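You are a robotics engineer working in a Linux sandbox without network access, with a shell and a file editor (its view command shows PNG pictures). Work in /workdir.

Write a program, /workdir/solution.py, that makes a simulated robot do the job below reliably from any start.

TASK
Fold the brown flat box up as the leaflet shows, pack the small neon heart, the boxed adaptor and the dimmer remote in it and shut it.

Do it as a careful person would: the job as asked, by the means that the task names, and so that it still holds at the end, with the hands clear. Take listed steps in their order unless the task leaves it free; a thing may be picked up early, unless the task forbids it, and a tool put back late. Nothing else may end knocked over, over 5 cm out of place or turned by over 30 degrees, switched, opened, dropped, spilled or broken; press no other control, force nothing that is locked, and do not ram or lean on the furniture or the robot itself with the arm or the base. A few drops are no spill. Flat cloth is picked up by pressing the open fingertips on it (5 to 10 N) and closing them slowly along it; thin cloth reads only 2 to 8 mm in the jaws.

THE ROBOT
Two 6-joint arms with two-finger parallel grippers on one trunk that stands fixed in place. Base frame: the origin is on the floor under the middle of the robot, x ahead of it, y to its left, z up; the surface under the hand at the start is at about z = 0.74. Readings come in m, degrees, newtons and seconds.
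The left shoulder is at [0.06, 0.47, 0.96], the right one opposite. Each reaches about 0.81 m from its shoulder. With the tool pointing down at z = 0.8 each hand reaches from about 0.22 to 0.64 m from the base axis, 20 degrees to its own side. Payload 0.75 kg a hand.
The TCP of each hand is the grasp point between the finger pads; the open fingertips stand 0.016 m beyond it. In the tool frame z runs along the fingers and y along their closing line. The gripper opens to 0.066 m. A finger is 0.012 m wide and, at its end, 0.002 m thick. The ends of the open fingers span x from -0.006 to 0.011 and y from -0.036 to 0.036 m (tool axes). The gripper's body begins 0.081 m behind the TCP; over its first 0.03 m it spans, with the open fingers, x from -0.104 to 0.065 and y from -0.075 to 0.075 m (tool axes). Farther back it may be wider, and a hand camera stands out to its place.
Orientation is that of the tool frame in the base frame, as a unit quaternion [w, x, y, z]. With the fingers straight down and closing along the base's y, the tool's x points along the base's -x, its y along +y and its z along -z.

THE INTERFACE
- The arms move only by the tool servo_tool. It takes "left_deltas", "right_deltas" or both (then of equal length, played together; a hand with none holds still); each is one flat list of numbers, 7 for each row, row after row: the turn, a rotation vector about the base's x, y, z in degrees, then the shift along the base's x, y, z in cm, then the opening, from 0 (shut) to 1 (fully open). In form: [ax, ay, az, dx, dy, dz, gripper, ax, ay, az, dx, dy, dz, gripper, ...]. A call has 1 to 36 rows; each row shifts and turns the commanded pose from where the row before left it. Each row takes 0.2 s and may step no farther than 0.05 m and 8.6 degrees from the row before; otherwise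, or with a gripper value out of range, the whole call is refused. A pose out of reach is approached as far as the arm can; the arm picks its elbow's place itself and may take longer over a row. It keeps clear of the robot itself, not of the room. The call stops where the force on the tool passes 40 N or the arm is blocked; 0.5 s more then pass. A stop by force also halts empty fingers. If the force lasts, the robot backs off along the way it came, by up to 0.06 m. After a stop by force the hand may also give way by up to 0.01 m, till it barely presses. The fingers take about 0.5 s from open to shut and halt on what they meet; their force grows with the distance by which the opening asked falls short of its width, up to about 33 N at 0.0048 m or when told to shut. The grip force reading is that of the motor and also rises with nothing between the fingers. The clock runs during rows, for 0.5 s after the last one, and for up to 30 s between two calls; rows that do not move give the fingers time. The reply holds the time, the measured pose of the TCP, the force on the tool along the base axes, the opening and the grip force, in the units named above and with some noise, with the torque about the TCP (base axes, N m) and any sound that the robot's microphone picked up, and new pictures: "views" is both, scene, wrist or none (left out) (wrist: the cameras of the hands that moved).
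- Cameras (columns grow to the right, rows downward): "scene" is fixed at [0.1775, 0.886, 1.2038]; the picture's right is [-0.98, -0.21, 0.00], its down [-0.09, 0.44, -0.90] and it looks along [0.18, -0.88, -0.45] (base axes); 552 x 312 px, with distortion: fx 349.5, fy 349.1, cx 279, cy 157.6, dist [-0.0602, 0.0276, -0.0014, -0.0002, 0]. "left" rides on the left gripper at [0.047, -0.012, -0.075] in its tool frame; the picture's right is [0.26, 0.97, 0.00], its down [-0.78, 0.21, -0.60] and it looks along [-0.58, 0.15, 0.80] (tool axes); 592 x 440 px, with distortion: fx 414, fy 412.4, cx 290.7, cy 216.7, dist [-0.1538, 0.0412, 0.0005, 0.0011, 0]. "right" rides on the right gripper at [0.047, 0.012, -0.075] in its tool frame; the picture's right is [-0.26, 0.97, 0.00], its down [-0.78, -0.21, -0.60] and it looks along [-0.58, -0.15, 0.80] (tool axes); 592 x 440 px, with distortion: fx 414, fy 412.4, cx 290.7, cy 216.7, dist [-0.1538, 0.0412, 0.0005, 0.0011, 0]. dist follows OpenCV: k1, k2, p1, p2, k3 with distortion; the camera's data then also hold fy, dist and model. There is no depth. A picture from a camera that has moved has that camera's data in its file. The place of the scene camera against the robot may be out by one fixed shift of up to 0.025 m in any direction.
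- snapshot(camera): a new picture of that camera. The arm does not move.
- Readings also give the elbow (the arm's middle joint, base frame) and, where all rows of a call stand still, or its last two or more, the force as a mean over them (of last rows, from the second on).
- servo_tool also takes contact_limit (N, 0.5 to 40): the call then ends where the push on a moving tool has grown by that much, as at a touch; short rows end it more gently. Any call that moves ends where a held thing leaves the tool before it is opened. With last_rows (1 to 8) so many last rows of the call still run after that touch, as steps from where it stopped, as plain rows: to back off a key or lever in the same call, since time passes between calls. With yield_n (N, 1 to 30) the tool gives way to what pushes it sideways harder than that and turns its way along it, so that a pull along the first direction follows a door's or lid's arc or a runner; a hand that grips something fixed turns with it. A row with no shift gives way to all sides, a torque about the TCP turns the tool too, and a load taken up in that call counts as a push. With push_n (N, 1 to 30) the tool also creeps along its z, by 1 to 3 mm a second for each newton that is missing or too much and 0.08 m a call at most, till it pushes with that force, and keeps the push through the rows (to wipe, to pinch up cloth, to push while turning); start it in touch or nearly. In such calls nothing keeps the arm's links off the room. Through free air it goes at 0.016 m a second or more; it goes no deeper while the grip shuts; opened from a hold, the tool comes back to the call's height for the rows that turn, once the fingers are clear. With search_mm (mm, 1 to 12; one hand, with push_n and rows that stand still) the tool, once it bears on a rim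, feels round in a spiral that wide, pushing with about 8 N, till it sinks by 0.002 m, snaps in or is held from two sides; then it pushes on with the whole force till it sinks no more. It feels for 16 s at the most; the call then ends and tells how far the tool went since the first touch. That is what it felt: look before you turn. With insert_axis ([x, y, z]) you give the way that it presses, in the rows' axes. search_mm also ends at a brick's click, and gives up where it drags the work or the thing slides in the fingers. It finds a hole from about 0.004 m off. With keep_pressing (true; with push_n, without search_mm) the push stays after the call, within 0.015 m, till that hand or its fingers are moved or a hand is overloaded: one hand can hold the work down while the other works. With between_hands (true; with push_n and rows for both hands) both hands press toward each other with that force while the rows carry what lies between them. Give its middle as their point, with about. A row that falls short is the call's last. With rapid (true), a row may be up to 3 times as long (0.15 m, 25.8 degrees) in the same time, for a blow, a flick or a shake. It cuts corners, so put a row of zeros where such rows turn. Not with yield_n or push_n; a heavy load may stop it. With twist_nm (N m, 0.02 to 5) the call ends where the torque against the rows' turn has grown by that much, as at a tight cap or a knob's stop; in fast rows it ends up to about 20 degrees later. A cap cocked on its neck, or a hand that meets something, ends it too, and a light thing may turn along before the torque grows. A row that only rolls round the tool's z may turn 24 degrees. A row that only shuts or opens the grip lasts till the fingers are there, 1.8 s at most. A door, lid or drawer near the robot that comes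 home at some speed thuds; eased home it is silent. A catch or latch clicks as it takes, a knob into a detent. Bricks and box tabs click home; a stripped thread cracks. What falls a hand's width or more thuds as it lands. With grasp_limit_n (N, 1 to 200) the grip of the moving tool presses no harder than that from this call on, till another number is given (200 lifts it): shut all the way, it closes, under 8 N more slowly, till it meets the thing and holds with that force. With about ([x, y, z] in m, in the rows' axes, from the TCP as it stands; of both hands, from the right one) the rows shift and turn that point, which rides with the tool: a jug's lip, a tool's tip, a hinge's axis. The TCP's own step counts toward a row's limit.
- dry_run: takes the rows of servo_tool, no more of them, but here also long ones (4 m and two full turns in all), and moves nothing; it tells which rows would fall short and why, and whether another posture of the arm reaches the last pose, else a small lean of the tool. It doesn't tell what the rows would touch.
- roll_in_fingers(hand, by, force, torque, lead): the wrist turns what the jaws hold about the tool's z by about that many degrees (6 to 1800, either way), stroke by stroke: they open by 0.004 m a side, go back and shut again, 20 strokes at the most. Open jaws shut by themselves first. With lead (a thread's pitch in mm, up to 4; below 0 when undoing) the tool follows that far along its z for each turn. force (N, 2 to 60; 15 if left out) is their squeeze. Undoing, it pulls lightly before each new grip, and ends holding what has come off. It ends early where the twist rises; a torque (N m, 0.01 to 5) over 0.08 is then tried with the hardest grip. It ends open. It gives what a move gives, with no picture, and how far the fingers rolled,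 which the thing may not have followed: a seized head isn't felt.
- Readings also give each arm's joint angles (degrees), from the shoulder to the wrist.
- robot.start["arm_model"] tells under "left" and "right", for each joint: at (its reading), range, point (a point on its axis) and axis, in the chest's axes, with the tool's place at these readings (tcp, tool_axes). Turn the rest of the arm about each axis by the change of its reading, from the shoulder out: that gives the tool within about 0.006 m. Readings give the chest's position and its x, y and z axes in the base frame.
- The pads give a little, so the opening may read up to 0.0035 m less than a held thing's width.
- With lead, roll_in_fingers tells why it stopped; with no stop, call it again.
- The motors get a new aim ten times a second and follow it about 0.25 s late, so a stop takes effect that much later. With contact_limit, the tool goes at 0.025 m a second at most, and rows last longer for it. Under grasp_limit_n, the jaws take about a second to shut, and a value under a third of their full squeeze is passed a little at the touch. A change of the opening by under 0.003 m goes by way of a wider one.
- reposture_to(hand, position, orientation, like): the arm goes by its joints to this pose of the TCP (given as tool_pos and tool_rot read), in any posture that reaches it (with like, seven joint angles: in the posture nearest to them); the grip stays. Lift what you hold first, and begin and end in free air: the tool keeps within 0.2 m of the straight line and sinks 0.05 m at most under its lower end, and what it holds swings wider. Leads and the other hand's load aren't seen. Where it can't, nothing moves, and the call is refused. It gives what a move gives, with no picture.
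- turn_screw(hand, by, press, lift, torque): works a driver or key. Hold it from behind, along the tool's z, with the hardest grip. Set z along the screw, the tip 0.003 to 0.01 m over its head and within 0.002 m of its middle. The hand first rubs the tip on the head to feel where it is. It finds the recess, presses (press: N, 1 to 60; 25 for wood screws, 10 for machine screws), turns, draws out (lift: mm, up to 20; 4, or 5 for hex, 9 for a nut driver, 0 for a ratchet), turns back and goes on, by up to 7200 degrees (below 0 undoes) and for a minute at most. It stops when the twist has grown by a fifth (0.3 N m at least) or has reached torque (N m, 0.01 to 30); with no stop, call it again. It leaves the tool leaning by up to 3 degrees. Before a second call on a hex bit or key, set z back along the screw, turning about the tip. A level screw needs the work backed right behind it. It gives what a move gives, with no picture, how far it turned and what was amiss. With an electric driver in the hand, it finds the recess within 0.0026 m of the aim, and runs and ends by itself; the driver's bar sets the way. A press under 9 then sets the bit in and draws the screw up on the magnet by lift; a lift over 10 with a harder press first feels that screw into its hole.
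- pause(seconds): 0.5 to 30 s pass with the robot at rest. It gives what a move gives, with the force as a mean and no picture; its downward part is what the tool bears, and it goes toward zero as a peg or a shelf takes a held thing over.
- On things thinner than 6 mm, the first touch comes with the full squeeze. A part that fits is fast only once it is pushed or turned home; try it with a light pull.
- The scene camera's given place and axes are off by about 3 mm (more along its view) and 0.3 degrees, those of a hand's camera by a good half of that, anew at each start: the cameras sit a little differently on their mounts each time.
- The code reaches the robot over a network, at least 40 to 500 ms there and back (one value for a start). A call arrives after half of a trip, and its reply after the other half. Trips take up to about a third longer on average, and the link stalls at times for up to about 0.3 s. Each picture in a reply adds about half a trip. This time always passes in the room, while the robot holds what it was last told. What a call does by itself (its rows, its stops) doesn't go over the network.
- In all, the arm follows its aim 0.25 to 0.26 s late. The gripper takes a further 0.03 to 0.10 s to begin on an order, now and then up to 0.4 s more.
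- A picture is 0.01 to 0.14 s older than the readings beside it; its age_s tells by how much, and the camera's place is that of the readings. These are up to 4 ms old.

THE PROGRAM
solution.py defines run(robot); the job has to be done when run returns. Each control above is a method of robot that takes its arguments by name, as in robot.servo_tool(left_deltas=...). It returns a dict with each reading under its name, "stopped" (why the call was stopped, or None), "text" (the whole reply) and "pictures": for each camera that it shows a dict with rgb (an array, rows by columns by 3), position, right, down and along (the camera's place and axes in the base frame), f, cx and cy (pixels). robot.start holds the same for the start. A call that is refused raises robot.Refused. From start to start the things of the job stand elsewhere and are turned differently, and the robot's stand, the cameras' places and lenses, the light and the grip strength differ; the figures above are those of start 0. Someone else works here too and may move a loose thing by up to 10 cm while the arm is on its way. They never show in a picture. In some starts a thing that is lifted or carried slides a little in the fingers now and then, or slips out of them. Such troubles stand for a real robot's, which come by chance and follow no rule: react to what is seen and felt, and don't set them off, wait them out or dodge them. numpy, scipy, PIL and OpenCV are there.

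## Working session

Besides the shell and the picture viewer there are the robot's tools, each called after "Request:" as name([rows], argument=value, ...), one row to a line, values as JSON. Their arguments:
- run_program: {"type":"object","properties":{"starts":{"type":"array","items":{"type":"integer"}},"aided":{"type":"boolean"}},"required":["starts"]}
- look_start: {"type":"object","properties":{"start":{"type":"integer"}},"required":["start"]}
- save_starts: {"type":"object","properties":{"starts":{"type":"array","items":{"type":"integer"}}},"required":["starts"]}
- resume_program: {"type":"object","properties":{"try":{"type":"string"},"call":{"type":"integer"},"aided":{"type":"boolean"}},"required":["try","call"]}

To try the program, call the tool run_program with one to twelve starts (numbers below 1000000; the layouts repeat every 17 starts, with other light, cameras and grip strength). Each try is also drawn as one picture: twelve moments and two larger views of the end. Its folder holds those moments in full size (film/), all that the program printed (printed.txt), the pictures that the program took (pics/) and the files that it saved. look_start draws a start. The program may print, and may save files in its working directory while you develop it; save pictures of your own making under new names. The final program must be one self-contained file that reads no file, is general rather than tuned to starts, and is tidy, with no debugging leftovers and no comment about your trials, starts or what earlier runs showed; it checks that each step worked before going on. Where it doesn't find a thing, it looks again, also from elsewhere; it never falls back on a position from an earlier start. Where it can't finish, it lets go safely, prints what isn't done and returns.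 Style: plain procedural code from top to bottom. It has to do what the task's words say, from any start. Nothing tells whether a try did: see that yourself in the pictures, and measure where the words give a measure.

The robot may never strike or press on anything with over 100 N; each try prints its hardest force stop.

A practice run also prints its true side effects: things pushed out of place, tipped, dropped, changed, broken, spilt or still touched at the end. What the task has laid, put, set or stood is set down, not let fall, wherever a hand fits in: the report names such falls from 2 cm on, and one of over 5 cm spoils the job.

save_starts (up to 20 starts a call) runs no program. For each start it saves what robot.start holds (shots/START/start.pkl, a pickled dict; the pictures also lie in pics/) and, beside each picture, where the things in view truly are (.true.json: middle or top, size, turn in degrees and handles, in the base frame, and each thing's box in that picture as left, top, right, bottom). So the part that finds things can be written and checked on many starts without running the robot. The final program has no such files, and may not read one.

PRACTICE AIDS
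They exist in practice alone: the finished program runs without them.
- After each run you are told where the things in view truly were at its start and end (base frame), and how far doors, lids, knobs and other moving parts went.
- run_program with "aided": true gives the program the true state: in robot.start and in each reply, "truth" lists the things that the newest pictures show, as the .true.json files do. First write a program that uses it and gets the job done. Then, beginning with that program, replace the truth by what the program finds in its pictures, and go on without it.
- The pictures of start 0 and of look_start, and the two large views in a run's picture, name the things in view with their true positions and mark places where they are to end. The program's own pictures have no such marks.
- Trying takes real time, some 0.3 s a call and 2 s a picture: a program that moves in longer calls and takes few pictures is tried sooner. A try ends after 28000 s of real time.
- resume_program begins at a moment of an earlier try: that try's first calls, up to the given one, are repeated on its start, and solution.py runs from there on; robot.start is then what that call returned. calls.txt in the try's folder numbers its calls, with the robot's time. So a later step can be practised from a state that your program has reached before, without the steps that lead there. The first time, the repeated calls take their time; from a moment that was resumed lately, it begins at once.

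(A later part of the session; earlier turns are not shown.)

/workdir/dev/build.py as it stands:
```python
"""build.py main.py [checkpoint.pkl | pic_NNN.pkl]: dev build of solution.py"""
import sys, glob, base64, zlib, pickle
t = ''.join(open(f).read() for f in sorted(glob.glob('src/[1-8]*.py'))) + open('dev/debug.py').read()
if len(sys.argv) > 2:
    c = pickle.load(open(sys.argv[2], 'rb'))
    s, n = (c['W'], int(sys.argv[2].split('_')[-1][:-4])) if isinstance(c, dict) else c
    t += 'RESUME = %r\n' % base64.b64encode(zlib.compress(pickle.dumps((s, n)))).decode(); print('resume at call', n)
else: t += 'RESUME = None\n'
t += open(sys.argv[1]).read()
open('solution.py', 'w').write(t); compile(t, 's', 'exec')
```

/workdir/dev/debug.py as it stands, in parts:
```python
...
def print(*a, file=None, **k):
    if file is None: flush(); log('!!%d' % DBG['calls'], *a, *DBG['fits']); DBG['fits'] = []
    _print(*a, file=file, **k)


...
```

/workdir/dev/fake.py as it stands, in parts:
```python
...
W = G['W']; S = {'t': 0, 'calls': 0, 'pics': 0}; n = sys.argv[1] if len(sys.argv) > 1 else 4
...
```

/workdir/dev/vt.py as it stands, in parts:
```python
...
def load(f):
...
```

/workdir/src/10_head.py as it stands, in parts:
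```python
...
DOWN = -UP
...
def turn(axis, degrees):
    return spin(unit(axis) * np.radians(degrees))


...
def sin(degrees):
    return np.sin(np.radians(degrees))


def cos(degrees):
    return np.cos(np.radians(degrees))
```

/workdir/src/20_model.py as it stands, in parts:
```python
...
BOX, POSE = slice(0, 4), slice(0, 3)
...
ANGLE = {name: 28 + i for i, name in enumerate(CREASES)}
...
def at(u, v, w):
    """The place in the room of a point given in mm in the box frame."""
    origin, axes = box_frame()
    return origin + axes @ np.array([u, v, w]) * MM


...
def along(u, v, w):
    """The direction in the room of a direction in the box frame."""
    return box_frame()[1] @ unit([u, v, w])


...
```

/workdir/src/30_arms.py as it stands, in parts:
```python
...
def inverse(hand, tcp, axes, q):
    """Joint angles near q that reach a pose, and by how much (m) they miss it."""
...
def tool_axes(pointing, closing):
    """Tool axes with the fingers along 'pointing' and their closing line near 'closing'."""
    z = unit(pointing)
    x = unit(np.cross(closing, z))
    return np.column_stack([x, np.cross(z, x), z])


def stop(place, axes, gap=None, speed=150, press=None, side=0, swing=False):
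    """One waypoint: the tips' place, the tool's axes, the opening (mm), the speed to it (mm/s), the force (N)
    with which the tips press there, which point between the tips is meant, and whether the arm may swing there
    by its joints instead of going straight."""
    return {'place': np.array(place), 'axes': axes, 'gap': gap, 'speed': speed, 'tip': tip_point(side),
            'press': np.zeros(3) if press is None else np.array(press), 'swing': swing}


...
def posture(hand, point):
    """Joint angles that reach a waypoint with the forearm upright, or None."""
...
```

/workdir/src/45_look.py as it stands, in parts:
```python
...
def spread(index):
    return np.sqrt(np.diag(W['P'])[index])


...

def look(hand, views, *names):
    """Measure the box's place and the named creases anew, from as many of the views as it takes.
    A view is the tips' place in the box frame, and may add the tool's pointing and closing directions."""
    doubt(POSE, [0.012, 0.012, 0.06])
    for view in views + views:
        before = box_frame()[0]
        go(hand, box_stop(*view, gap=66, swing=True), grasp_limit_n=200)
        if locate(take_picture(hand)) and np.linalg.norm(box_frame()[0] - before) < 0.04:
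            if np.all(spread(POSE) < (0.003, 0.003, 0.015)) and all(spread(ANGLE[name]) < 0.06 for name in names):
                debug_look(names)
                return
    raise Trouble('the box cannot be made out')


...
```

```bash
cd /workdir; python3 - <<'E'
s=open('src/45_look.py').read()
s=s.replace("""            if np.all(spread(POSE) < (0.003, 0.003, 0.015)) and all(spread(ANGLE[name]) < 0.06 for name in names):
""","""            if well_known(names):
""")
s=s.replace('''def look(hand''','''def well_known(names):
    """Whether the box's place and the named creases are known well enough, the arms' own errors aside."""
    index = [0, 1, 2, *ANGLE.values()]
    spreads = dict(zip(index, np.sqrt(np.diag(np.linalg.inv(np.linalg.inv(W['P'])[np.ix_(index, index)])))))
    limits = {0: 0.0015, 1: 0.002, 2: 0.012, **{ANGLE[name]: 0.05 for name in names}}
    return all(spreads[i] < limit for i, limit in limits.items())


def look(hand''')
open('src/45_look.py','w').write(s)
E
python3 dev/build.py dev/k1.py; for s in 5 13 7; do python3 dev/fake.py $s; done
```

```text
L5 t7 (0.328 0.222 -36) l107:1.00 l201:1.00
L21 t27 (0.328 0.222 -36) l140:1.00 l107:1.00 l151:0.99 l98:1.00 l166:1.00 l82:1.00 l114:1.00 l89:1.00
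== cal 21 t27
[-0.  -0.  -0.1 -0.1  0.1  0.1] [-0.6  0.1 -0.7] 739.8856452124554 [0.6 0.2 0.2 0.1 0.1 0.3] [0.4 0.6 0.9]
L23 t29 (0.328 0.222 -36) side+=0 l110:1.00
L40 t49 (0.328 0.223 -36) side+=25 l110:0.99
L57 t70 (0.328 0.223 -36) side+=50 l106:1.00
L72 t90 (0.329 0.223 -36) side+=75 l102:1.00
L81 t109 (0.329 0.224 -36) side+=85 l143:1.00
L88 t119 (0.395 0.231 -0) l143:1.00
L90 t120 (0.395 0.230 0) side-=-0 l116:1.00
L107 t142 (0.396 0.230 -0) side-=25 l118:0.98
L124 t163 (0.396 0.231 -0) side-=50 l123:0.99
L139 t183 (0.396 0.231 -0) side-=75 l133:0.99
L148 t202 (0.396 0.231 0) side-=85 l164:0.98
L155 t219 (0.360 0.230 0) l164:0.98
L166 t239 (0.360 0.230 0) r290:1.00 r238:0.99 r148:1.00 r100:1.00 r304:1.00
== sides 166 t239
[-0.1 -0.  -0.   0.3  0.1 -0.2] [ 0.3 -0.3 -0.6] 737.5805444329218 [0.1 0.3 0.4 0.1 0.3 0.3] [0.6 0.6 1.5]
fake {'t': 246.90000000000012, 'calls': 139, 'pics': 29}
L5 t6 (0.342 0.163 30) l142:1.00 l273:1.00
L27 t39 (0.342 0.214 30) l128:1.00 l108:0.99 l142:1.00 l78:1.00 l94:1.00 l117:1.00 l94:0.99 l91:1.00
== cal 27 t39
[ 0.  -0.  -0.1  0.1  0.1 -0. ] [-0.7 -0.4 -0.1] 740.066339073186 [0.6 0.2 0.2 0.1 0.2 0.3] [0.5 0.6 0.9]
L29 t40 (0.341 0.214 30) side+=0 l110:1.00
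L46 t61 (0.341 0.214 30) side+=25 l110:1.00
L63 t82 (0.340 0.215 30) side+=50 l106:1.00
L78 t101 (0.340 0.215 30) side+=75 l102:1.00
L87 t121 (0.340 0.215 30) side+=85 l144:0.99
L94 t130 (0.395 0.230 0) l146:0.98
L96 t132 (0.395 0.230 0) side-=0 l115:1.00
L113 t153 (0.395 0.231 0) side-=25 l115:1.00
L130 t174 (0.396 0.231 0) side-=50 l121:1.00
L145 t194 (0.396 0.232 0) side-=76 l132:1.00
L154 t214 (0.396 0.232 0) side-=85 l162:1.00
L161 t231 (0.360 0.230 0) l162:1.00
L172 t250 (0.360 0.231 0) r295:0.99 r240:1.00 r149:1.00 r102:0.99 r311:1.00
== sides 172 t250
[-0.  -0.   0.   0.1 -0.1 -0.2] [ 0.4 -0.4 -0.8] 737.7427546915267 [0.1 0.3 0.4 0.1 0.3 0.3] [0.6 0.6 1.5]
fake {'t': 258.10000000000014, 'calls': 145, 'pics': 29}
L5 t7 (0.525 0.221 4) l140:1.00 l286:1.00
L27 t41 (0.360 0.221 4) l129:1.00 l97:1.00 l131:1.00 l74:1.00 l87:0.99 l125:1.00 l95:1.00 l94:1.00
== cal 27 t41
[ 0.  -0.  -0.1 -0.   0.1 -0.1] [-0.2 -0.  -0.7] 739.9195747600693 [0.6 0.2 0.3 0.1 0.2 0.2] [0.5 0.6 1. ]
L29 t43 (0.359 0.222 4) side+=0 l110:1.00
L46 t63 (0.359 0.222 4) side+=25 l110:1.00
L63 t84 (0.359 0.223 4) side+=50 l107:1.00
L78 t104 (0.358 0.223 4) side+=75 l102:1.00
L87 t123 (0.358 0.224 4) side+=85 l133:0.98
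L94 t132 (0.395 0.231 -0) l142:0.98
L96 t133 (0.395 0.230 -0) side-=0 l117:0.99
L113 t155 (0.396 0.231 -0) side-=25 l118:1.00
L130 t176 (0.396 0.231 -0) side-=50 l123:1.00
L145 t196 (0.396 0.231 -0) side-=76 l134:1.00
L154 t215 (0.396 0.232 0) side-=85 l164:0.99
L161 t232 (0.360 0.230 -0) l164:1.00
L172 t252 (0.361 0.231 0) r289:1.00 r238:1.00 r146:1.00 r124:0.99 r303:1.00
== sides 172 t252
[-0.  -0.  -0.   0.  -0.2 -0.3] [ 0.3 -0.4 -0.5] 737.4582486456735 [0.1 0.3 0.4 0.1 0.3 0.3] [0.6 0.6 1.5]
fake {'t': 259.9000000000001, 'calls': 145, 'pics': 29}
```

Request:
run_program(starts=[4,5,13,7], aided=true)

```text
start 4: the program ran to its end; ended at 292 s after 185 calls; force stops 0; side effects: none; picture: runs/053_start4/film.png
truly, at the start (base frame, m): brown flat box middle [0.391, 0.135, 0.741], turned -10.0 degrees; small neon heart middle [0.578, -0.184, 0.749], turned 95.0 degrees; brown flat box inside top [0.391, 0.137, 0.743], turned -10.0 degrees; boxed adaptor middle [0.445, -0.15, 0.752], turned -106.0 degrees; dimmer remote middle [0.322, -0.143, 0.748], turned -102.0 degrees; slotted deck middle [0.475, -0.35, 0.773], turned -90.0 degrees; brown flat box left side middle [0.27, 0.156, 0.741], turned to 0.0 degrees (shut 90.0, open 0.0); pink light bar middle [0.34, -0.355, 0.749], turned -90.0 degrees; deck rest middle [0.475, -0.35, 0.75], turned -90.0 degrees; brown flat box left front ear middle [0.252, 0.05, 0.741], turned to -0.0 degrees (shut 90.0, open 0.0); brown flat box front wall middle [0.373, 0.028, 0.741], turned to -0.0 degrees (shut 90.0, open 0.0); green light bar middle [0.295, -0.355, 0.749], turned -90.0 degrees; brown flat box wall top middle [0.368, -0.001, 0.741], turned to -0.0 degrees (shut 90.0, open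 0.0); brown flat box left back ear middle [0.288, 0.262, 0.741], turned to 0.0 degrees (shut 90.0, open 0.0); brown flat box back wall middle [0.409, 0.242, 0.741], turned to -0.0 degrees (shut 90.0, open 0.0); blue light bar middle [0.25, -0.355, 0.749], turned -90.0 degrees
truly, at the end (base frame, m): brown flat box middle [0.351, 0.229, 0.742], turned 0.0 degrees; small neon heart middle [0.578, -0.184, 0.749], turned 95.0 degrees; brown flat box inside top [0.351, 0.231, 0.743], turned 0.0 degrees; boxed adaptor middle [0.445, -0.15, 0.752], turned -106.0 degrees; dimmer remote middle [0.322, -0.143, 0.748], turned -102.0 degrees; brown flat box inner wall middle [0.35, 0.062, 0.742], turned to 0.2 degrees (shut 90.0, open 0.0); brown flat box right front ear middle [0.451, 0.121, 0.768], turned to -1.0 degrees (shut 90.0, open 0.0); brown flat box wall top middle [0.35, 0.091, 0.742], turned to 0.3 degrees (shut 90.0, open 0.0); brown flat box front wall middle [0.351, 0.121, 0.742], turned to 0.0 degrees (shut 90.0, open 0.0); brown flat box left back ear middle [0.252, 0.337, 0.768], turned to -1.0 degrees (shut 90.0, open 0.0); brown flat box lid middle [0.351, 0.44, 0.741], turned to 0.0 degrees (shut 90.0, open 0.0); brown flat box back wall middle [0.351, 0.337, 0.742], turned to -0.0 degrees (shut 90.0, open 0.0); brown flat box right back ear middle [0.451, 0.336, 0.768], turned to -0.8 degrees (shut 90.0, open 0.0); brown flat box left lid wing middle [0.239, 0.444, 0.742], turned to 0.6 degrees (shut 90.0, open 0.0); brown flat box left front ear middle [0.251, 0.122, 0.768], turned to -0.9 degrees (shut 90.0, open 0.0); brown flat box lid flap middle [0.351, 0.539, 0.741], turned to 0.0 degrees (shut 90.0, open 0.0)
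truly, parts that move: brown flat box left side turns from 90 (shut) to 0 (open) degrees: 0 at the start, 0 to 142.7 on the way, 84.6 at the end; brown flat box left front ear turns from 90 (shut) to 0 (open) degrees: -0 at the start, -13.7 to 1.3 on the way, -0.9 at the end; brown flat box front wall turns from 90 (shut) to 0 (open) degrees: -0 at the start, -0 to 0.9 on the way, 0 at the end; brown flat box wall top turns from 90 (shut) to 0 (open) degrees: -0 at the start, -0 to 0.4 on the way, 0.3 at the end; brown flat box left back ear turns from 90 (shut) to 0 (open) degrees: 0 at the start, -13.9 to 0.5 on the way, -1 at the end; brown flat box back wall turns from 90 (shut) to 0 (open) degrees: -0 at the start, -0.2 to 0.6 on the way, -0 at the end; brown flat box right side turns from 90 (shut) to 0 (open) degrees: 0 at the start, 0 to 140.7 on the way, 82.6 at the end; brown flat box right back ear turns from 90 (shut) to 0 (open) degrees: 0 at the start, -9.6 to 0.1 on the way, -0.8 at the end
gave up the right hand was stopped (out of reach)

start 5: the program ran to its end; ended at 122 s after 80 calls; force stops 0; side effects: order box right side is still touched; picture: runs/053_start5/film.png
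truly, at the start (base frame, m): brown flat box middle [0.328, 0.222, 0.741], turned -36.0 degrees; small neon heart middle [0.538, 0.046, 0.749], turned 112.0 degrees; brown flat box inside top [0.329, 0.223, 0.743], turned -36.0 degrees; boxed adaptor middle [0.353, -0.083, 0.752], turned -92.0 degrees; dimmer remote middle [0.247, -0.056, 0.748], turned -119.0 degrees; brown flat box lid middle [0.453, 0.392, 0.741], turned to 0.0 degrees (shut 90.0, open 0.0); brown flat box right front ear middle [0.365, 0.062, 0.741], turned to -0.0 degrees (shut 90.0, open 0.0); brown flat box back wall middle [0.392, 0.309, 0.741], turned to -0.0 degrees (shut 90.0, open 0.0); brown flat box left lid wing middle [0.364, 0.461, 0.741], turned to 0.0 degrees (shut 90.0, open 0.0); brown flat box lid flap middle [0.511, 0.472, 0.741], turned to 0.0 degrees (shut 90.0, open 0.0); brown flat box right lid wing middle [0.545, 0.329, 0.741], turned to 0.0 degrees (shut 90.0, open 0.0); brown flat box left back ear middle [0.292, 0.381, 0.741], turned to 0.0 degrees (shut 90.0, open 0.0); brown flat box inner wall middle [0.23, 0.086, 0.741], turned to -0.0 degrees (shut 90.0, open 0.0); brown flat box right back ear middle [0.491, 0.236, 0.741], turned to 0.0 degrees (shut 90.0, open 0.0); brown flat box wall top middle [0.247, 0.11, 0.741], turned to -0.0 degrees (shut 90.0, open 0.0); brown flat box front wall middle [0.265, 0.134, 0.741], turned to -0.0 degrees (shut 90.0, open 0.0)
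truly, at the end (base frame, m): brown flat box middle [0.28, 0.264, 0.741], turned -37.0 degrees; small neon heart middle [0.538, 0.046, 0.749], turned 112.0 degrees; brown flat box inside top [0.281, 0.266, 0.743], turned -37.0 degrees; boxed adaptor middle [0.353, -0.083, 0.752], turned -92.0 degrees; dimmer remote middle [0.247, -0.056, 0.748], turned -119.0 degrees; brown flat box right side middle [0.372, 0.195, 0.761], turned to 45.9 degrees (shut 90.0, open 0.0); brown flat box right front ear middle [0.307, 0.109, 0.761], turned to -0.0 degrees (shut 90.0, open 0.0); brown flat box front wall middle [0.215, 0.178, 0.742], turned to 0.1 degrees (shut 90.0, open 0.0); brown flat box back wall middle [0.345, 0.351, 0.742], turned to 0.0 degrees (shut 90.0, open 0.0); brown flat box wall top middle [0.196, 0.154, 0.742], turned to -0.0 degrees (shut 90.0, open 0.0); brown flat box inner wall middle [0.179, 0.131, 0.742], turned to 0.0 degrees (shut 90.0, open 0.0); brown flat box right lid wing middle [0.499, 0.368, 0.742], turned to 0.3 degrees (shut 90.0, open 0.0); brown flat box left side middle [0.182, 0.339, 0.742], turned to 0.2 degrees (shut 90.0, open 0.0); brown flat box lid middle [0.407, 0.433, 0.742], turned to -0.0 degrees (shut 90.0, open 0.0); slotted deck middle [0.425, -0.3, 0.773], turned -90.0 degrees; pink light bar middle [0.29, -0.305, 0.749], turned -90.0 degrees
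truly, parts that move: brown flat box lid turns from 90 (shut) to 0 (open) degrees: 0 at the start, -0.1 to 0 on the way, -0 at the end; brown flat box right front ear turns from 90 (shut) to 0 (open) degrees: -0 at the start, -0 to -0 on the way, -0 at the end; brown flat box back wall turns from 90 (shut) to 0 (open) degrees: -0 at the start, -0 to 0.1 on the way, 0 at the end; brown flat box left lid wing turns from 90 (shut) to 0 (open) degrees: 0 at the start, 0 to 0 on the way, 0 at the end; brown flat box lid flap turns from 90 (shut) to 0 (open) degrees: 0 at the start, 0 to 0 on the way, 0 at the end; brown flat box right lid wing turns from 90 (shut) to 0 (open) degrees: 0 at the start, 0 to 0.3 on the way, 0.3 at the end; brown flat box left back ear turns from 90 (shut) to 0 (open) degrees: 0 at the start, 0 to 0.3 on the way, 0.2 at the end; brown flat box inner wall turns from 90 (shut) to 0 (open) degrees: -0 at the start, -0 to -0 on the way, 0 at the end
Once more, because the left hand was stopped (out of reach)
Once more, because the left hand was stopped (out of reach)
gave up the left hand was stopped (out of reach)

start 13: the program ran to its end; ended at 319 s after 178 calls; force stops 0; side effects: none; picture: runs/053_start13/film.png
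truly, at the start (base frame, m): brown flat box middle [0.342, 0.164, 0.741], turned 30.0 degrees; small neon heart middle [0.461, -0.099, 0.749], turned 152.0 degrees; brown flat box inside top [0.341, 0.165, 0.743], turned 30.0 degrees; boxed adaptor middle [0.319, -0.18, 0.752], turned 162.0 degrees; dimmer remote middle [0.351, -0.082, 0.748], turned 113.0 degrees; brown flat box left front ear middle [0.29, 0.009, 0.741], turned to -0.0 degrees (shut 90.0, open 0.0); brown flat box left side middle [0.236, 0.101, 0.741], turned to 0.0 degrees (shut 90.0, open 0.0); brown flat box back wall middle [0.288, 0.257, 0.741], turned to -0.0 degrees (shut 90.0, open 0.0); brown flat box front wall middle [0.397, 0.07, 0.741], turned to -0.0 degrees (shut 90.0, open 0.0); brown flat box inner wall middle [0.427, 0.019, 0.741], turned to -0.0 degrees (shut 90.0, open 0.0); brown flat box left back ear middle [0.182, 0.194, 0.741], turned to 0.0 degrees (shut 90.0, open 0.0); brown flat box wall top middle [0.412, 0.044, 0.741], turned to -0.0 degrees (shut 90.0, open 0.0); brown flat box right side middle [0.449, 0.226, 0.741], turned to 0.0 degrees (shut 90.0, open 0.0); brown flat box right back ear middle [0.394, 0.318, 0.741], turned to 0.0 degrees (shut 90.0, open 0.0); brown flat box right front ear middle [0.503, 0.133, 0.741], turned to -0.0 degrees (shut 90.0, open 0.0); brown flat box lid middle [0.236, 0.346, 0.741], turned to 0.0 degrees (shut 90.0, open 0.0)
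truly, at the end (base frame, m): brown flat box middle [0.364, 0.236, 0.741], turned 0.0 degrees; small neon heart middle [0.461, -0.099, 0.749], turned 152.0 degrees; brown flat box inside top [0.364, 0.238, 0.743], turned 0.0 degrees; boxed adaptor middle [0.319, -0.18, 0.752], turned 162.0 degrees; dimmer remote middle [0.351, -0.082, 0.748], turned 113.0 degrees; brown flat box inner wall middle [0.366, 0.069, 0.742], turned to -0.0 degrees (shut 90.0, open 0.0); brown flat box right front ear middle [0.466, 0.129, 0.768], turned to -0.9 degrees (shut 90.0, open 0.0); brown flat box wall top middle [0.365, 0.098, 0.742], turned to -0.1 degrees (shut 90.0, open 0.0); brown flat box front wall middle [0.365, 0.128, 0.742], turned to 0.0 degrees (shut 90.0, open 0.0); brown flat box left back ear middle [0.264, 0.343, 0.768], turned to -1.0 degrees (shut 90.0, open 0.0); brown flat box lid middle [0.363, 0.447, 0.741], turned to -0.0 degrees (shut 90.0, open 0.0); brown flat box left front ear middle [0.266, 0.128, 0.768], turned to -0.9 degrees (shut 90.0, open 0.0); brown flat box back wall middle [0.364, 0.344, 0.741], turned to 0.0 degrees (shut 90.0, open 0.0); brown flat box left lid wing middle [0.25, 0.45, 0.742], turned to 0.3 degrees (shut 90.0, open 0.0); brown flat box right back ear middle [0.464, 0.344, 0.768], turned to -0.9 degrees (shut 90.0, open 0.0); brown flat box lid flap middle [0.362, 0.546, 0.741], turned to 0.0 degrees (shut 90.0, open 0.0)
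truly, parts that move: brown flat box left front ear turns from 90 (shut) to 0 (open) degrees: -0 at the start, -13.2 to 0.8 on the way, -0.9 at the end; brown flat box left side turns from 90 (shut) to 0 (open) degrees: 0 at the start, 0 to 142.4 on the way, 84.6 at the end; brown flat box back wall turns from 90 (shut) to 0 (open) degrees: -0 at the start, -0.3 to 0.4 on the way, 0 at the end; brown flat box front wall turns from 90 (shut) to 0 (open) degrees: -0 at the start, -0 to 0.8 on the way, 0 at the end; brown flat box inner wall turns from 90 (shut) to 0 (open) degrees: -0 at the start, -0 to -0 on the way, -0 at the end; brown flat box left back ear turns from 90 (shut) to 0 (open) degrees: 0 at the start, -13.4 to 0.4 on the way, -1 at the end; brown flat box wall top turns from 90 (shut) to 0 (open) degrees: -0 at the start, -0.1 to -0 on the way, -0.1 at the end; brown flat box right side turns from 90 (shut) to 0 (open) degrees: 0 at the start, 0 to 140.4 on the way, 82.4 at the end
gave up the right hand was stopped (out of reach)

start 7: the program ran to its end; ended at 284 s after 171 calls; force stops 0; side effects: none; picture: runs/053_start7/film.png
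truly, at the start (base frame, m): brown flat box middle [0.524, 0.222, 0.741], turned 4.0 degrees; small neon heart middle [0.595, -0.13, 0.749], turned -83.0 degrees; brown flat box inside top [0.524, 0.223, 0.743], turned 4.0 degrees; boxed adaptor middle [0.461, -0.067, 0.752], turned -85.0 degrees; dimmer remote middle [0.311, -0.088, 0.748], turned 136.0 degrees; brown flat box left side middle [0.401, 0.214, 0.741], turned to 0.0 degrees (shut 90.0, open 0.0); brown flat box left front ear middle [0.408, 0.106, 0.741], turned to -0.0 degrees (shut 90.0, open 0.0); brown flat box left back ear middle [0.394, 0.321, 0.741], turned to 0.0 degrees (shut 90.0, open 0.0); blue light bar middle [0.3, -0.305, 0.749], turned -90.0 degrees; green light bar middle [0.345, -0.305, 0.749], turned -90.0 degrees; pink light bar middle [0.39, -0.305, 0.749], turned -90.0 degrees; brown flat box front wall middle [0.531, 0.114, 0.741], turned to -0.0 degrees (shut 90.0, open 0.0); brown flat box inner wall middle [0.535, 0.054, 0.741], turned to -0.0 degrees (shut 90.0, open 0.0); brown flat box wall top middle [0.533, 0.084, 0.741], turned to -0.0 degrees (shut 90.0, open 0.0); brown flat box back wall middle [0.517, 0.33, 0.741], turned to -0.0 degrees (shut 90.0, open 0.0); brown flat box left lid wing middle [0.398, 0.428, 0.741], turned to 0.0 degrees (shut 90.0, open 0.0)
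truly, at the end (base frame, m): brown flat box middle [0.363, 0.227, 0.742], turned 0.0 degrees; small neon heart middle [0.595, -0.13, 0.749], turned -83.0 degrees; brown flat box inside top [0.363, 0.229, 0.743], turned 0.0 degrees; boxed adaptor middle [0.461, -0.067, 0.752], turned -85.0 degrees; dimmer remote middle [0.311, -0.088, 0.748], turned 136.0 degrees; brown flat box inner wall middle [0.365, 0.06, 0.742], turned to 0.1 degrees (shut 90.0, open 0.0); brown flat box right front ear middle [0.465, 0.121, 0.768], turned to -1.2 degrees (shut 90.0, open 0.0); brown flat box wall top middle [0.364, 0.089, 0.742], turned to 0.2 degrees (shut 90.0, open 0.0); brown flat box front wall middle [0.364, 0.119, 0.742], turned to 0.3 degrees (shut 90.0, open 0.0); brown flat box left back ear middle [0.263, 0.334, 0.768], turned to -0.9 degrees (shut 90.0, open 0.0); brown flat box lid middle [0.362, 0.439, 0.741], turned to 0.0 degrees (shut 90.0, open 0.0); brown flat box left front ear middle [0.265, 0.119, 0.768], turned to -0.9 degrees (shut 90.0, open 0.0); brown flat box back wall middle [0.363, 0.336, 0.742], turned to -0.0 degrees (shut 90.0, open 0.0); brown flat box right back ear middle [0.463, 0.336, 0.768], turned to -0.9 degrees (shut 90.0, open 0.0); brown flat box left lid wing middle [0.249, 0.441, 0.742], turned to 0.1 degrees (shut 90.0, open 0.0); brown flat box lid flap middle [0.361, 0.537, 0.742], turned to 0.0 degrees (shut 90.0, open 0.0)
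truly, parts that move: brown flat box left side turns from 90 (shut) to 0 (open) degrees: 0 at the start, 0 to 142.8 on the way, 84.8 at the end; brown flat box left front ear turns from 90 (shut) to 0 (open) degrees: -0 at the start, -13.9 to 1.3 on the way, -0.9 at the end; brown flat box left back ear turns from 90 (shut) to 0 (open) degrees: 0 at the start, -14.1 to 0.2 on the way, -0.9 at the end; brown flat box front wall turns from 90 (shut) to 0 (open) degrees: -0 at the start, -0 to 0.9 on the way, 0.3 at the end; brown flat box inner wall turns from 90 (shut) to 0 (open) degrees: -0 at the start, -0 to 0.1 on the way, 0.1 at the end; brown flat box wall top turns from 90 (shut) to 0 (open) degrees: -0 at the start, -0 to 0.3 on the way, 0.2 at the end; brown flat box back wall turns from 90 (shut) to 0 (open) degrees: -0 at the start, -0.1 to 0.2 on the way, -0 at the end; brown flat box left lid wing turns from 90 (shut) to 0 (open) degrees: 0 at the start, 0 to 0.1 on the way, 0.1 at the end
gave up the right hand was stopped (out of reach)
```

```bash
cd /workdir; for s in 4 5; do cut -c1-250 runs/053_start$s/log.txt; echo; done; grep -v '^  ' runs/053_start7/log.txt | cut -c1-150
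```

```text
L5 t6 (0.400 0.136 -9) e(9 1 1) l140:0.99 l240:0.97
L28 t45 (0.370 0.187 -11) e(9 -1 -0) l139:0.99 l96:0.99 l117:1.00 l68:0.97 l89:1.00 l110:0.96 l95:0.97 l98:0.98
== cal 28 t45
[ 0.   0.  -0.6  0.1 -1.6 -1.7] [-1.   0.4  1.5] 739.7627993075861 [0.6 0.2 0.3 0.1 0.2 0.3] [0.5 0.6 1. ]
L30 t48 (0.368 0.188 -11) e(7 -0 -0) side+=0/0 l112:0.99
    tilt -2.6 caught 58.4 [92.4 -0.6  2.2] [150.7  -0.4   0. ] | 11 57.8 8.4 | 23 47.2 0.0
L40 t62 (0.365 0.188 -11) e(9 -2 0) side+=8/8 l108:0.99
    caught 58.4 [90.6 -1.3  2.4] [148.9  -1.3   0.3] | 11 57.4 8.5 | 23 49.8 5.9 | 35 49.2 7.8 | 46 49.2 7.9 | 46 49.2 7.7 | 46 49.2 6.9 | 46 49.2 7.7
L56 t83 (0.361 0.190 -9) e(10 -1 1) side+=27/27 l106:0.99
    caught 54.5 [88.3  0.8  2.4] [142.7   1.2   0.6] | 11 49.2 4.8 | 23 41.9 7.6 | 35 41.3 8.0 | 46 38.9 14.6 | 46 38.9 13.5 | 46 38.9 13.3 | 46 38.9 13.2 | 46 38.6 15.3
L73 t105 (0.355 0.194 -9) e(10 -1 0) side+=46/45 l102:1.00
    caught 44.2 [88.9 -0.7  2.4] [133.   -1.1   0.9] | 11 32.3 0.8 | 23 20.5 0.1 | 35 10.2 0.7 | 46 2.3 16.3 | 46 2.3 16.3 | 46 2.3 15.9 | 46 2.3 15.8 | 46 2.3 16.3
L91 t128 (0.352 0.201 -10) e(9 -2 -0) side+=76/76 l98:1.00
    jaws 2.0
L100 t149 (0.352 0.203 -11) e(9 -4 0) side+=84/83 be+=-9/-1 l108:0.96
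    jaws 2.0
L107 t158 (0.396 0.232 0) e(10 -3 0) be+=-9/-1 l107:0.98
L109 t160 (0.396 0.233 0) e(10 -2 0) be+=-9/-1 side-=-0/1 l116:0.98
    tilt -2.7 caught 61.7 [-87.1 -18.9   2.1] [-148.8  -18.8   -0.5] | 11 61.1 8.7 | 23 59.7 9.1 | 35 52.5 6.7 | 46 49.8 9.0 | 46 49.8 9.4 | 46 49.8 8.8 | 46 49.8 8.4 | 46 49.8 8.9
L126 t183 (0.401 0.235 2) e(9 -1 -0) be+=-9/-1 side-=19/20 l113:0.99
    caught 55.8 [-90.6 -19.5   2.4] [-146.3  -19.5   -0.1] | 11 52.5 9.2 | 23 49.8 7.1 | 35 45.9 7.6 | 46 44.6 8.5 | 46 44.6 8.2 | 46 44.6 7.7 | 46 44.6 8.1
L141 t203 (0.401 0.236 2) e(8 -1 1) be+=-9/-1 side-=38/38 l122:1.00
    caught 45.9 [-89.3 -20.    2.3] [-135.2  -20.1    0.4] | 11 34.7 2.9 | 23 23.8 1.6 | 35 11.9 0.1 | 46 2.0 31.0 | 46 2.0 15.7 | 46 2.0 16.1 | 46 2.0 15.8 | 46 2.0 15.8
L157 t225 (0.402 0.236 1) e(10 -2 0) be+=-9/-1 side-=77/78 l132:0.93
    jaws 2.0
L166 t246 (0.404 0.236 2) e(9 -0 0) be+=-9/-1 side-=85/85 be-=-9/-1 l134:0.99
    jaws 2.0
L173 t265 (0.359 0.229 0) e(8 -0 0) be+=-9/-1 be-=-9/-1 l124:0.98
L184 t288 (0.356 0.226 -0) e(5 -3 -0) be-=-9/-1 r201:0.91 r160:0.97 r119:0.99 r89:1.00 r204:0.89
== sides 184 t288
[-0.7  0.1 -0.2  0.5  0.7 -0.5] [-1.5 -1.4  1.5] 739.3613934325538 [0.2 0.3 0.4 0.2 0.3 0.3] [0.6 0.7 1.6]
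#185 t292 r [  56.1 -242.2  194.3] e[ -9.8  33.3 -66.3] F[-2. -1.  1.] w66.0 N0 right hand out of reach, approached as far as the arm can: row 16 (row 16: the arm is stretched; short by 0.007 m and 8.0 degrees)
!!185 gave up the right hand was stopped (out of reach)

L5 t7 (0.331 0.218 -36) e(3 -4 -0) l91:1.00 l199:0.99
L21 t32 (0.332 0.220 -36) e(4 -2 -0) l120:0.98 l107:0.96 l122:0.98 l101:0.98 l170:0.99 l81:0.95 l112:1.00 l76:1.00
== cal 21 t32
[ 0.   0.  -0.1  0.4 -1.   0.5] [ 1.7  0.7 -1.2] 740.0467271275168 [0.6 0.2 0.2 0.1 0.1 0.3] [0.4 0.6 0.9]
L23 t34 (0.331 0.220 -36) e(3 -2 -0) side+=-0/0 l100:0.98
    tilt -2.4 tilt -3.1 tilt -2.6 caught 61.2 [88.9  0.5  2.7] [150.1   0.4   0.2] | 11 60.5 9.0 | 23 48.4 0.0
L35 t50 (0.332 0.219 -36) e(3 -2 -0) side+=5/5 l111:1.00
    tilt -2.5 caught 58.1 [91.5  0.1  2.5] [149.6   0.2   0.5] | 11 56.6 8.1 | 23 49.9 9.7
#44 t63 l [111.3   1.9  17.1] e[1.  1.7 0. ] F[ 4. -0. 10.] w49.9 N9 left hand out of reach, approached as far as the arm can: row 3 (row 3: the arm can't take that pose from this posture; short by 0.003 m and 5.0 degrees)
!!44 Once more, because the left hand was stopped (out of reach)
L54 t80 (0.312 0.237 -37) e(2 -2 -0) side+=10/12 l145:1.00
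    caught 57.7 [87.4  1.   2.6] [145.1   1.1   1.1] | 11 48.8 9.0 | 23 48.4 9.6
#62 t93 l [103.3   2.   15.6] e[-3.   1.1 -1.1] F[5. 1. 8.] w47.6 N8 left hand out of reach, approached as far as the arm can: row 3 (row 3: the arm can't take that pose from this posture; short by 0.003 m and 4.0 degrees)
!!62 Once more, because the left hand was stopped (out of reach)
L72 t111 (0.292 0.255 -38) e(2 -2 0) side+=17/18 l101:0.98
    caught 57.3 [88.2  0.   2.6] [145.4   0.    0.7] | 11 48.0 7.2 | 23 47.2 9.2
#80 t122 l [107.9   1.   14.5] e[ 0.5  1.1 -1.7] F[5. 0. 8.] w46.8 N8 left hand out of reach, approached as far as the arm can: row 2 (row 2: the arm can't take that pose from this posture; short by 0.005 m and 5.0 degrees)
!!80 gave up the left hand was stopped (out of reach)

L5 t7 (0.522 0.220 4) e(-2 -2 -0) l134:0.99 l288:0.98
L27 t48 (0.378 0.222 2) e(-3 2 -0) l122:0.98 l97:1.00 l117:0.99 l67:0.96 l96:0.99 l98:0.95 l93:0.99 l81:1.00
== cal 27 t48
[ 0.   0.1 -0.4 -0.8  1.8  0. ] [ 1.9 -0.9  0. ] 739.5209736056709 [0.6 0.2 0.3 0.1 0.2 0.3] [0.6 0.6 1. ]
L29 t50 (0.378 0.222 2) e(-3 2 -0) side+=0/0 l114:0.99
L41 t67 (0.377 0.221 3) e(-3 -0 1) side+=7/8 l110:1.00
L57 t89 (0.365 0.224 3) e(-3 1 0) side+=26/26 l105:0.99
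L77 t117 (0.353 0.232 2) e(-2 1 0) side+=78/78 l93:0.92
L86 t138 (0.353 0.235 1) e(-3 -1 0) side+=85/84 be+=-9/-1 l108:0.97
L93 t148 (0.394 0.230 -1) e(-3 -0 -1) be+=-9/-1 l109:0.97
L95 t150 (0.394 0.229 -0) e(-3 -1 -0) be+=-9/-1 side-=0/0 l103:0.99
L112 t174 (0.394 0.230 -0) e(-3 0 -0) be+=-9/-1 side-=24/24 l97:0.98
L127 t195 (0.394 0.230 -0) e(-3 0 -0) be+=-9/-1 side-=44/43 l127:1.00
L143 t216 (0.396 0.233 -0) e(-2 2 -0) be+=-9/-1 side-=78/78 l132:0.94
L152 t238 (0.396 0.234 1) e(-4 2 1) be+=-9/-1 side-=86/85 be-=-9/-1 l137:0.97
L159 t256 (0.360 0.228 1) e(-3 1 1) be+=-9/-1 be-=-9/-1 l136:0.99
L170 t279 (0.359 0.230 1) e(-4 3 1) be-=-9/-1 r209:0.89 r215:0.99 r107:0.99 r61:1.00 r193:0.87
== sides 170 t279
[-1.  -0.2 -0.3  3.4  1.8 -0.1] [-0.  -1.7 -0.3] 739.4700524298063 [0.2 0.3 0.4 0.2 0.2 0.3] [0.6 0.7 1.5]
#171 t284 r [  50.6 -244.5  187.1] e[ -7.7  35.8 -73.4] F[-2. -2.  1.] w66.0 N0 right hand out of reach, approached as far as the arm can: row 14 (row
!!171 gave up the right hand was stopped (out of reach)
```

```bash
cd /workdir; sed -n 4,9p runs/053_start4/moves.txt | cut -c1-120; cat > tmp/t4.py <<'E'
exec(open('/workdir/dev/vt.py').read())
f=sorted(glob.glob('/workdir/runs/053_start5/pic_*.pkl')); load([a for a in f if a.endswith('035.pkl')][0])
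for lean in (0,15,-15):
  q=None
  for t in (0,11,23,30,35,46):
    A=tool_axes(along(sin(t),0,-cos(t)),along(1,0,0)); A=turn(A[:,1],lean*min(1,t/30))@A
    st=stop(at(88,0,3),A,side=-25); tcp=st['place']-A@st['tip']
    q=posture('left',st) if q is None else inverse('left',tcp,A,q)[0]; print(lean,t,np.degrees(q).round())
load(sorted(glob.glob('/workdir/runs/053_start4/pic_*.pkl'))[-1])
print(np.degrees(posture('right',stop([0.42,-0.05,1.0],tool_axes(DOWN,[1,0,0])))))
E
python3 tmp/t4.py; grep '^  .*tilt' runs/053_start{7,13}/log.txt | cut -c17-200;  grep '^L\|^\[' runs/053_start13/log.txt | cut -c1-130
```

```text
#6 t11 l [-31.5  60.5  95.7] e[-1.5  0.5 -7.3] F[-3.  2.  1.] w30.0 N0 
#7 t12 l [-32.4  59.7  20.9] e[-2.4 -0.3 -0.1] F[ 1. -0.  1.] w30.0 N0 
#8 t13 l [-30.2  60.9  19. ] e[-0.2  0.9 -2. ] F[-2.  1.  1.] w30.0 N0 
#9 t14 l [-28.7  60.8   2.8] e[1.4 0.8 2.8] F[-4.  2.  4.] w30.0 N1 
#10 t16 l [-28.3  60.9   2.8] e[0.3 0.1 0. ] F[-2.  1. 12.] w30.0 N0 
#11 t18 l [-86.5 137.    2.8] e[-5.6  4.5  0. ] F[ 3. -2.  2.] w30.4 N1 
0 0 [ 42.  42.  86.  -0.  52. -85.]
0 11 [ 42.  36.  98.  -2.  35. -82.]
0 23 [ 43.  31. 110.  -9.  16. -75.]
0 30 [ 43.  30. 116. -37.   6. -47.]
0 35 [  44.   29.  120. -131.    6.   47.]
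0 46 [  45.   30.  127. -165.   24.   82.]
15 0 [ 42.  42.  86.  -0.  52. -85.]
15 11 [ 45.  36.  97. -12.  37. -72.]
15 23 [ 49.  33. 107. -41.  25. -40.]
15 30 [ 52.  33. 112. -67.  24. -11.]
15 35 [ 52.  32. 116. -86.  24.   9.]
15 46 [  54.   33.  122. -119.   32.   47.]
-15 0 [ 42.  42.  86.  -0.  52. -85.]
-15 11 [ 40.  36.  98.   8.  35. -94.]
-15 23 [  37.   32.  110.   37.   19. -125.]
-15 30 [  35.   31.  116.   76.   16. -166.]
-15 35 [  35.   30.  119.  104.   16. -174.]
-15 46 [  34.   31.  126.  143.   28. -174.]
[ 49.   53.2  12.1   0.  114.5 139. ]
log.txt:    tilt -2.4 tilt -2.6 caught 60.5 [91.   0.7  2.9] [151.4   0.6   0.6] | 11 59.8 8.5 | 23 49.6 0.1
log.txt:    tilt -2.9 tilt -2.7 caught 61.2 [-88.  -20.8   2.6] [-149.2  -20.7   -0.1] | 11 60.2 9.1 | 23 59.2 8.7 | 35 51.7 6.3 | 46 50.0 8.6 | 46 50.0 8.7 | 46 50.0 8.2 | 46 50.0 8.5
/log.txt:    tilt -2.5 caught 61.1 [89.4  1.9  3. ] [150.4   1.9   0.6] | 11 60.5 8.2 | 23 48.0 0.0
/log.txt:    tilt -2.5 caught 63.4 [85.2  4.4  2.6] [148.5   4.6   0. ] | 11 62.4 8.2 | 23 52.5 0.0
/log.txt:    tilt -2.5 tilt -2.6 caught 57.0 [-94.4 -19.2   2.3] [-151.3  -18.9   -0.2] | 11 56.3 8.1 | 23 55.4 8.4 | 35 51.2 6.2 | 46 49.9 8.3 | 46 49.9 8.0 | 46 49.9 8.0 | 46 49.9 7.
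L5 t7 (0.336 0.152 29) e(-6 -12 -1) l134:0.98 l260:0.98
L27 t50 (0.336 0.203 31) e(-5 -9 -1) l120:0.99 l110:0.99 l124:1.00 l79:1.00 l97:0.99 l94:0.97 l92:0.97 l83:0.99
[ 0.  -0.1 -0.4  3.7  0.5  0.5] [1.7 0.9 0.8] 739.8649101780208 [0.6 0.2 0.3 0.1 0.2 0.3] [0.5 0.6 1. ]
L29 t53 (0.336 0.203 31) e(-5 -9 -1) side+=-0/0 l112:0.99
L39 t69 (0.336 0.205 32) e(-3 -10 -1) side+=2/2 l111:1.00
L50 t86 (0.330 0.206 33) e(-3 -9 -1) side+=9/10 l117:0.99
L65 t108 (0.326 0.205 34) e(-3 -9 -1) side+=30/30 l108:1.00
L82 t134 (0.324 0.206 33) e(-3 -9 -2) side+=77/76 l101:1.00
L91 t158 (0.324 0.207 32) e(-3 -11 -2) side+=84/83 l95:0.97
L98 t168 (0.395 0.231 0) e(-3 -11 -2) l106:0.97
L100 t171 (0.394 0.230 0) e(-4 -12 -2) be+=-9/-1 side-=-0/1 l106:0.98
L118 t198 (0.393 0.231 0) e(-4 -11 -1) side-=19/20 l105:1.00
L134 t222 (0.395 0.232 0) e(-4 -11 -2) side-=39/39 l125:0.98
L150 t246 (0.397 0.232 1) e(-3 -11 -1) side-=78/78 l131:0.94
L159 t270 (0.399 0.234 2) e(-4 -9 -1) side-=85/85 be-=-9/-1 l136:0.98
L166 t289 (0.359 0.226 -1) e(-5 -10 -1) be-=-9/-1 l138:0.99
L177 t314 (0.366 0.236 1) e(2 0 1) be-=-7/-1 r210:0.88 r183:0.98 r124:0.99 r88:1.00 r227:0.93
[-0.4 -0.1 -0.1  1.8 -0.2 -1.6] [-1.2  0.9 -0.8] 740.2271365033803 [0.1 0.3 0.4 0.2 0.3 0.3] [0.6 0.6 1.6]
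```

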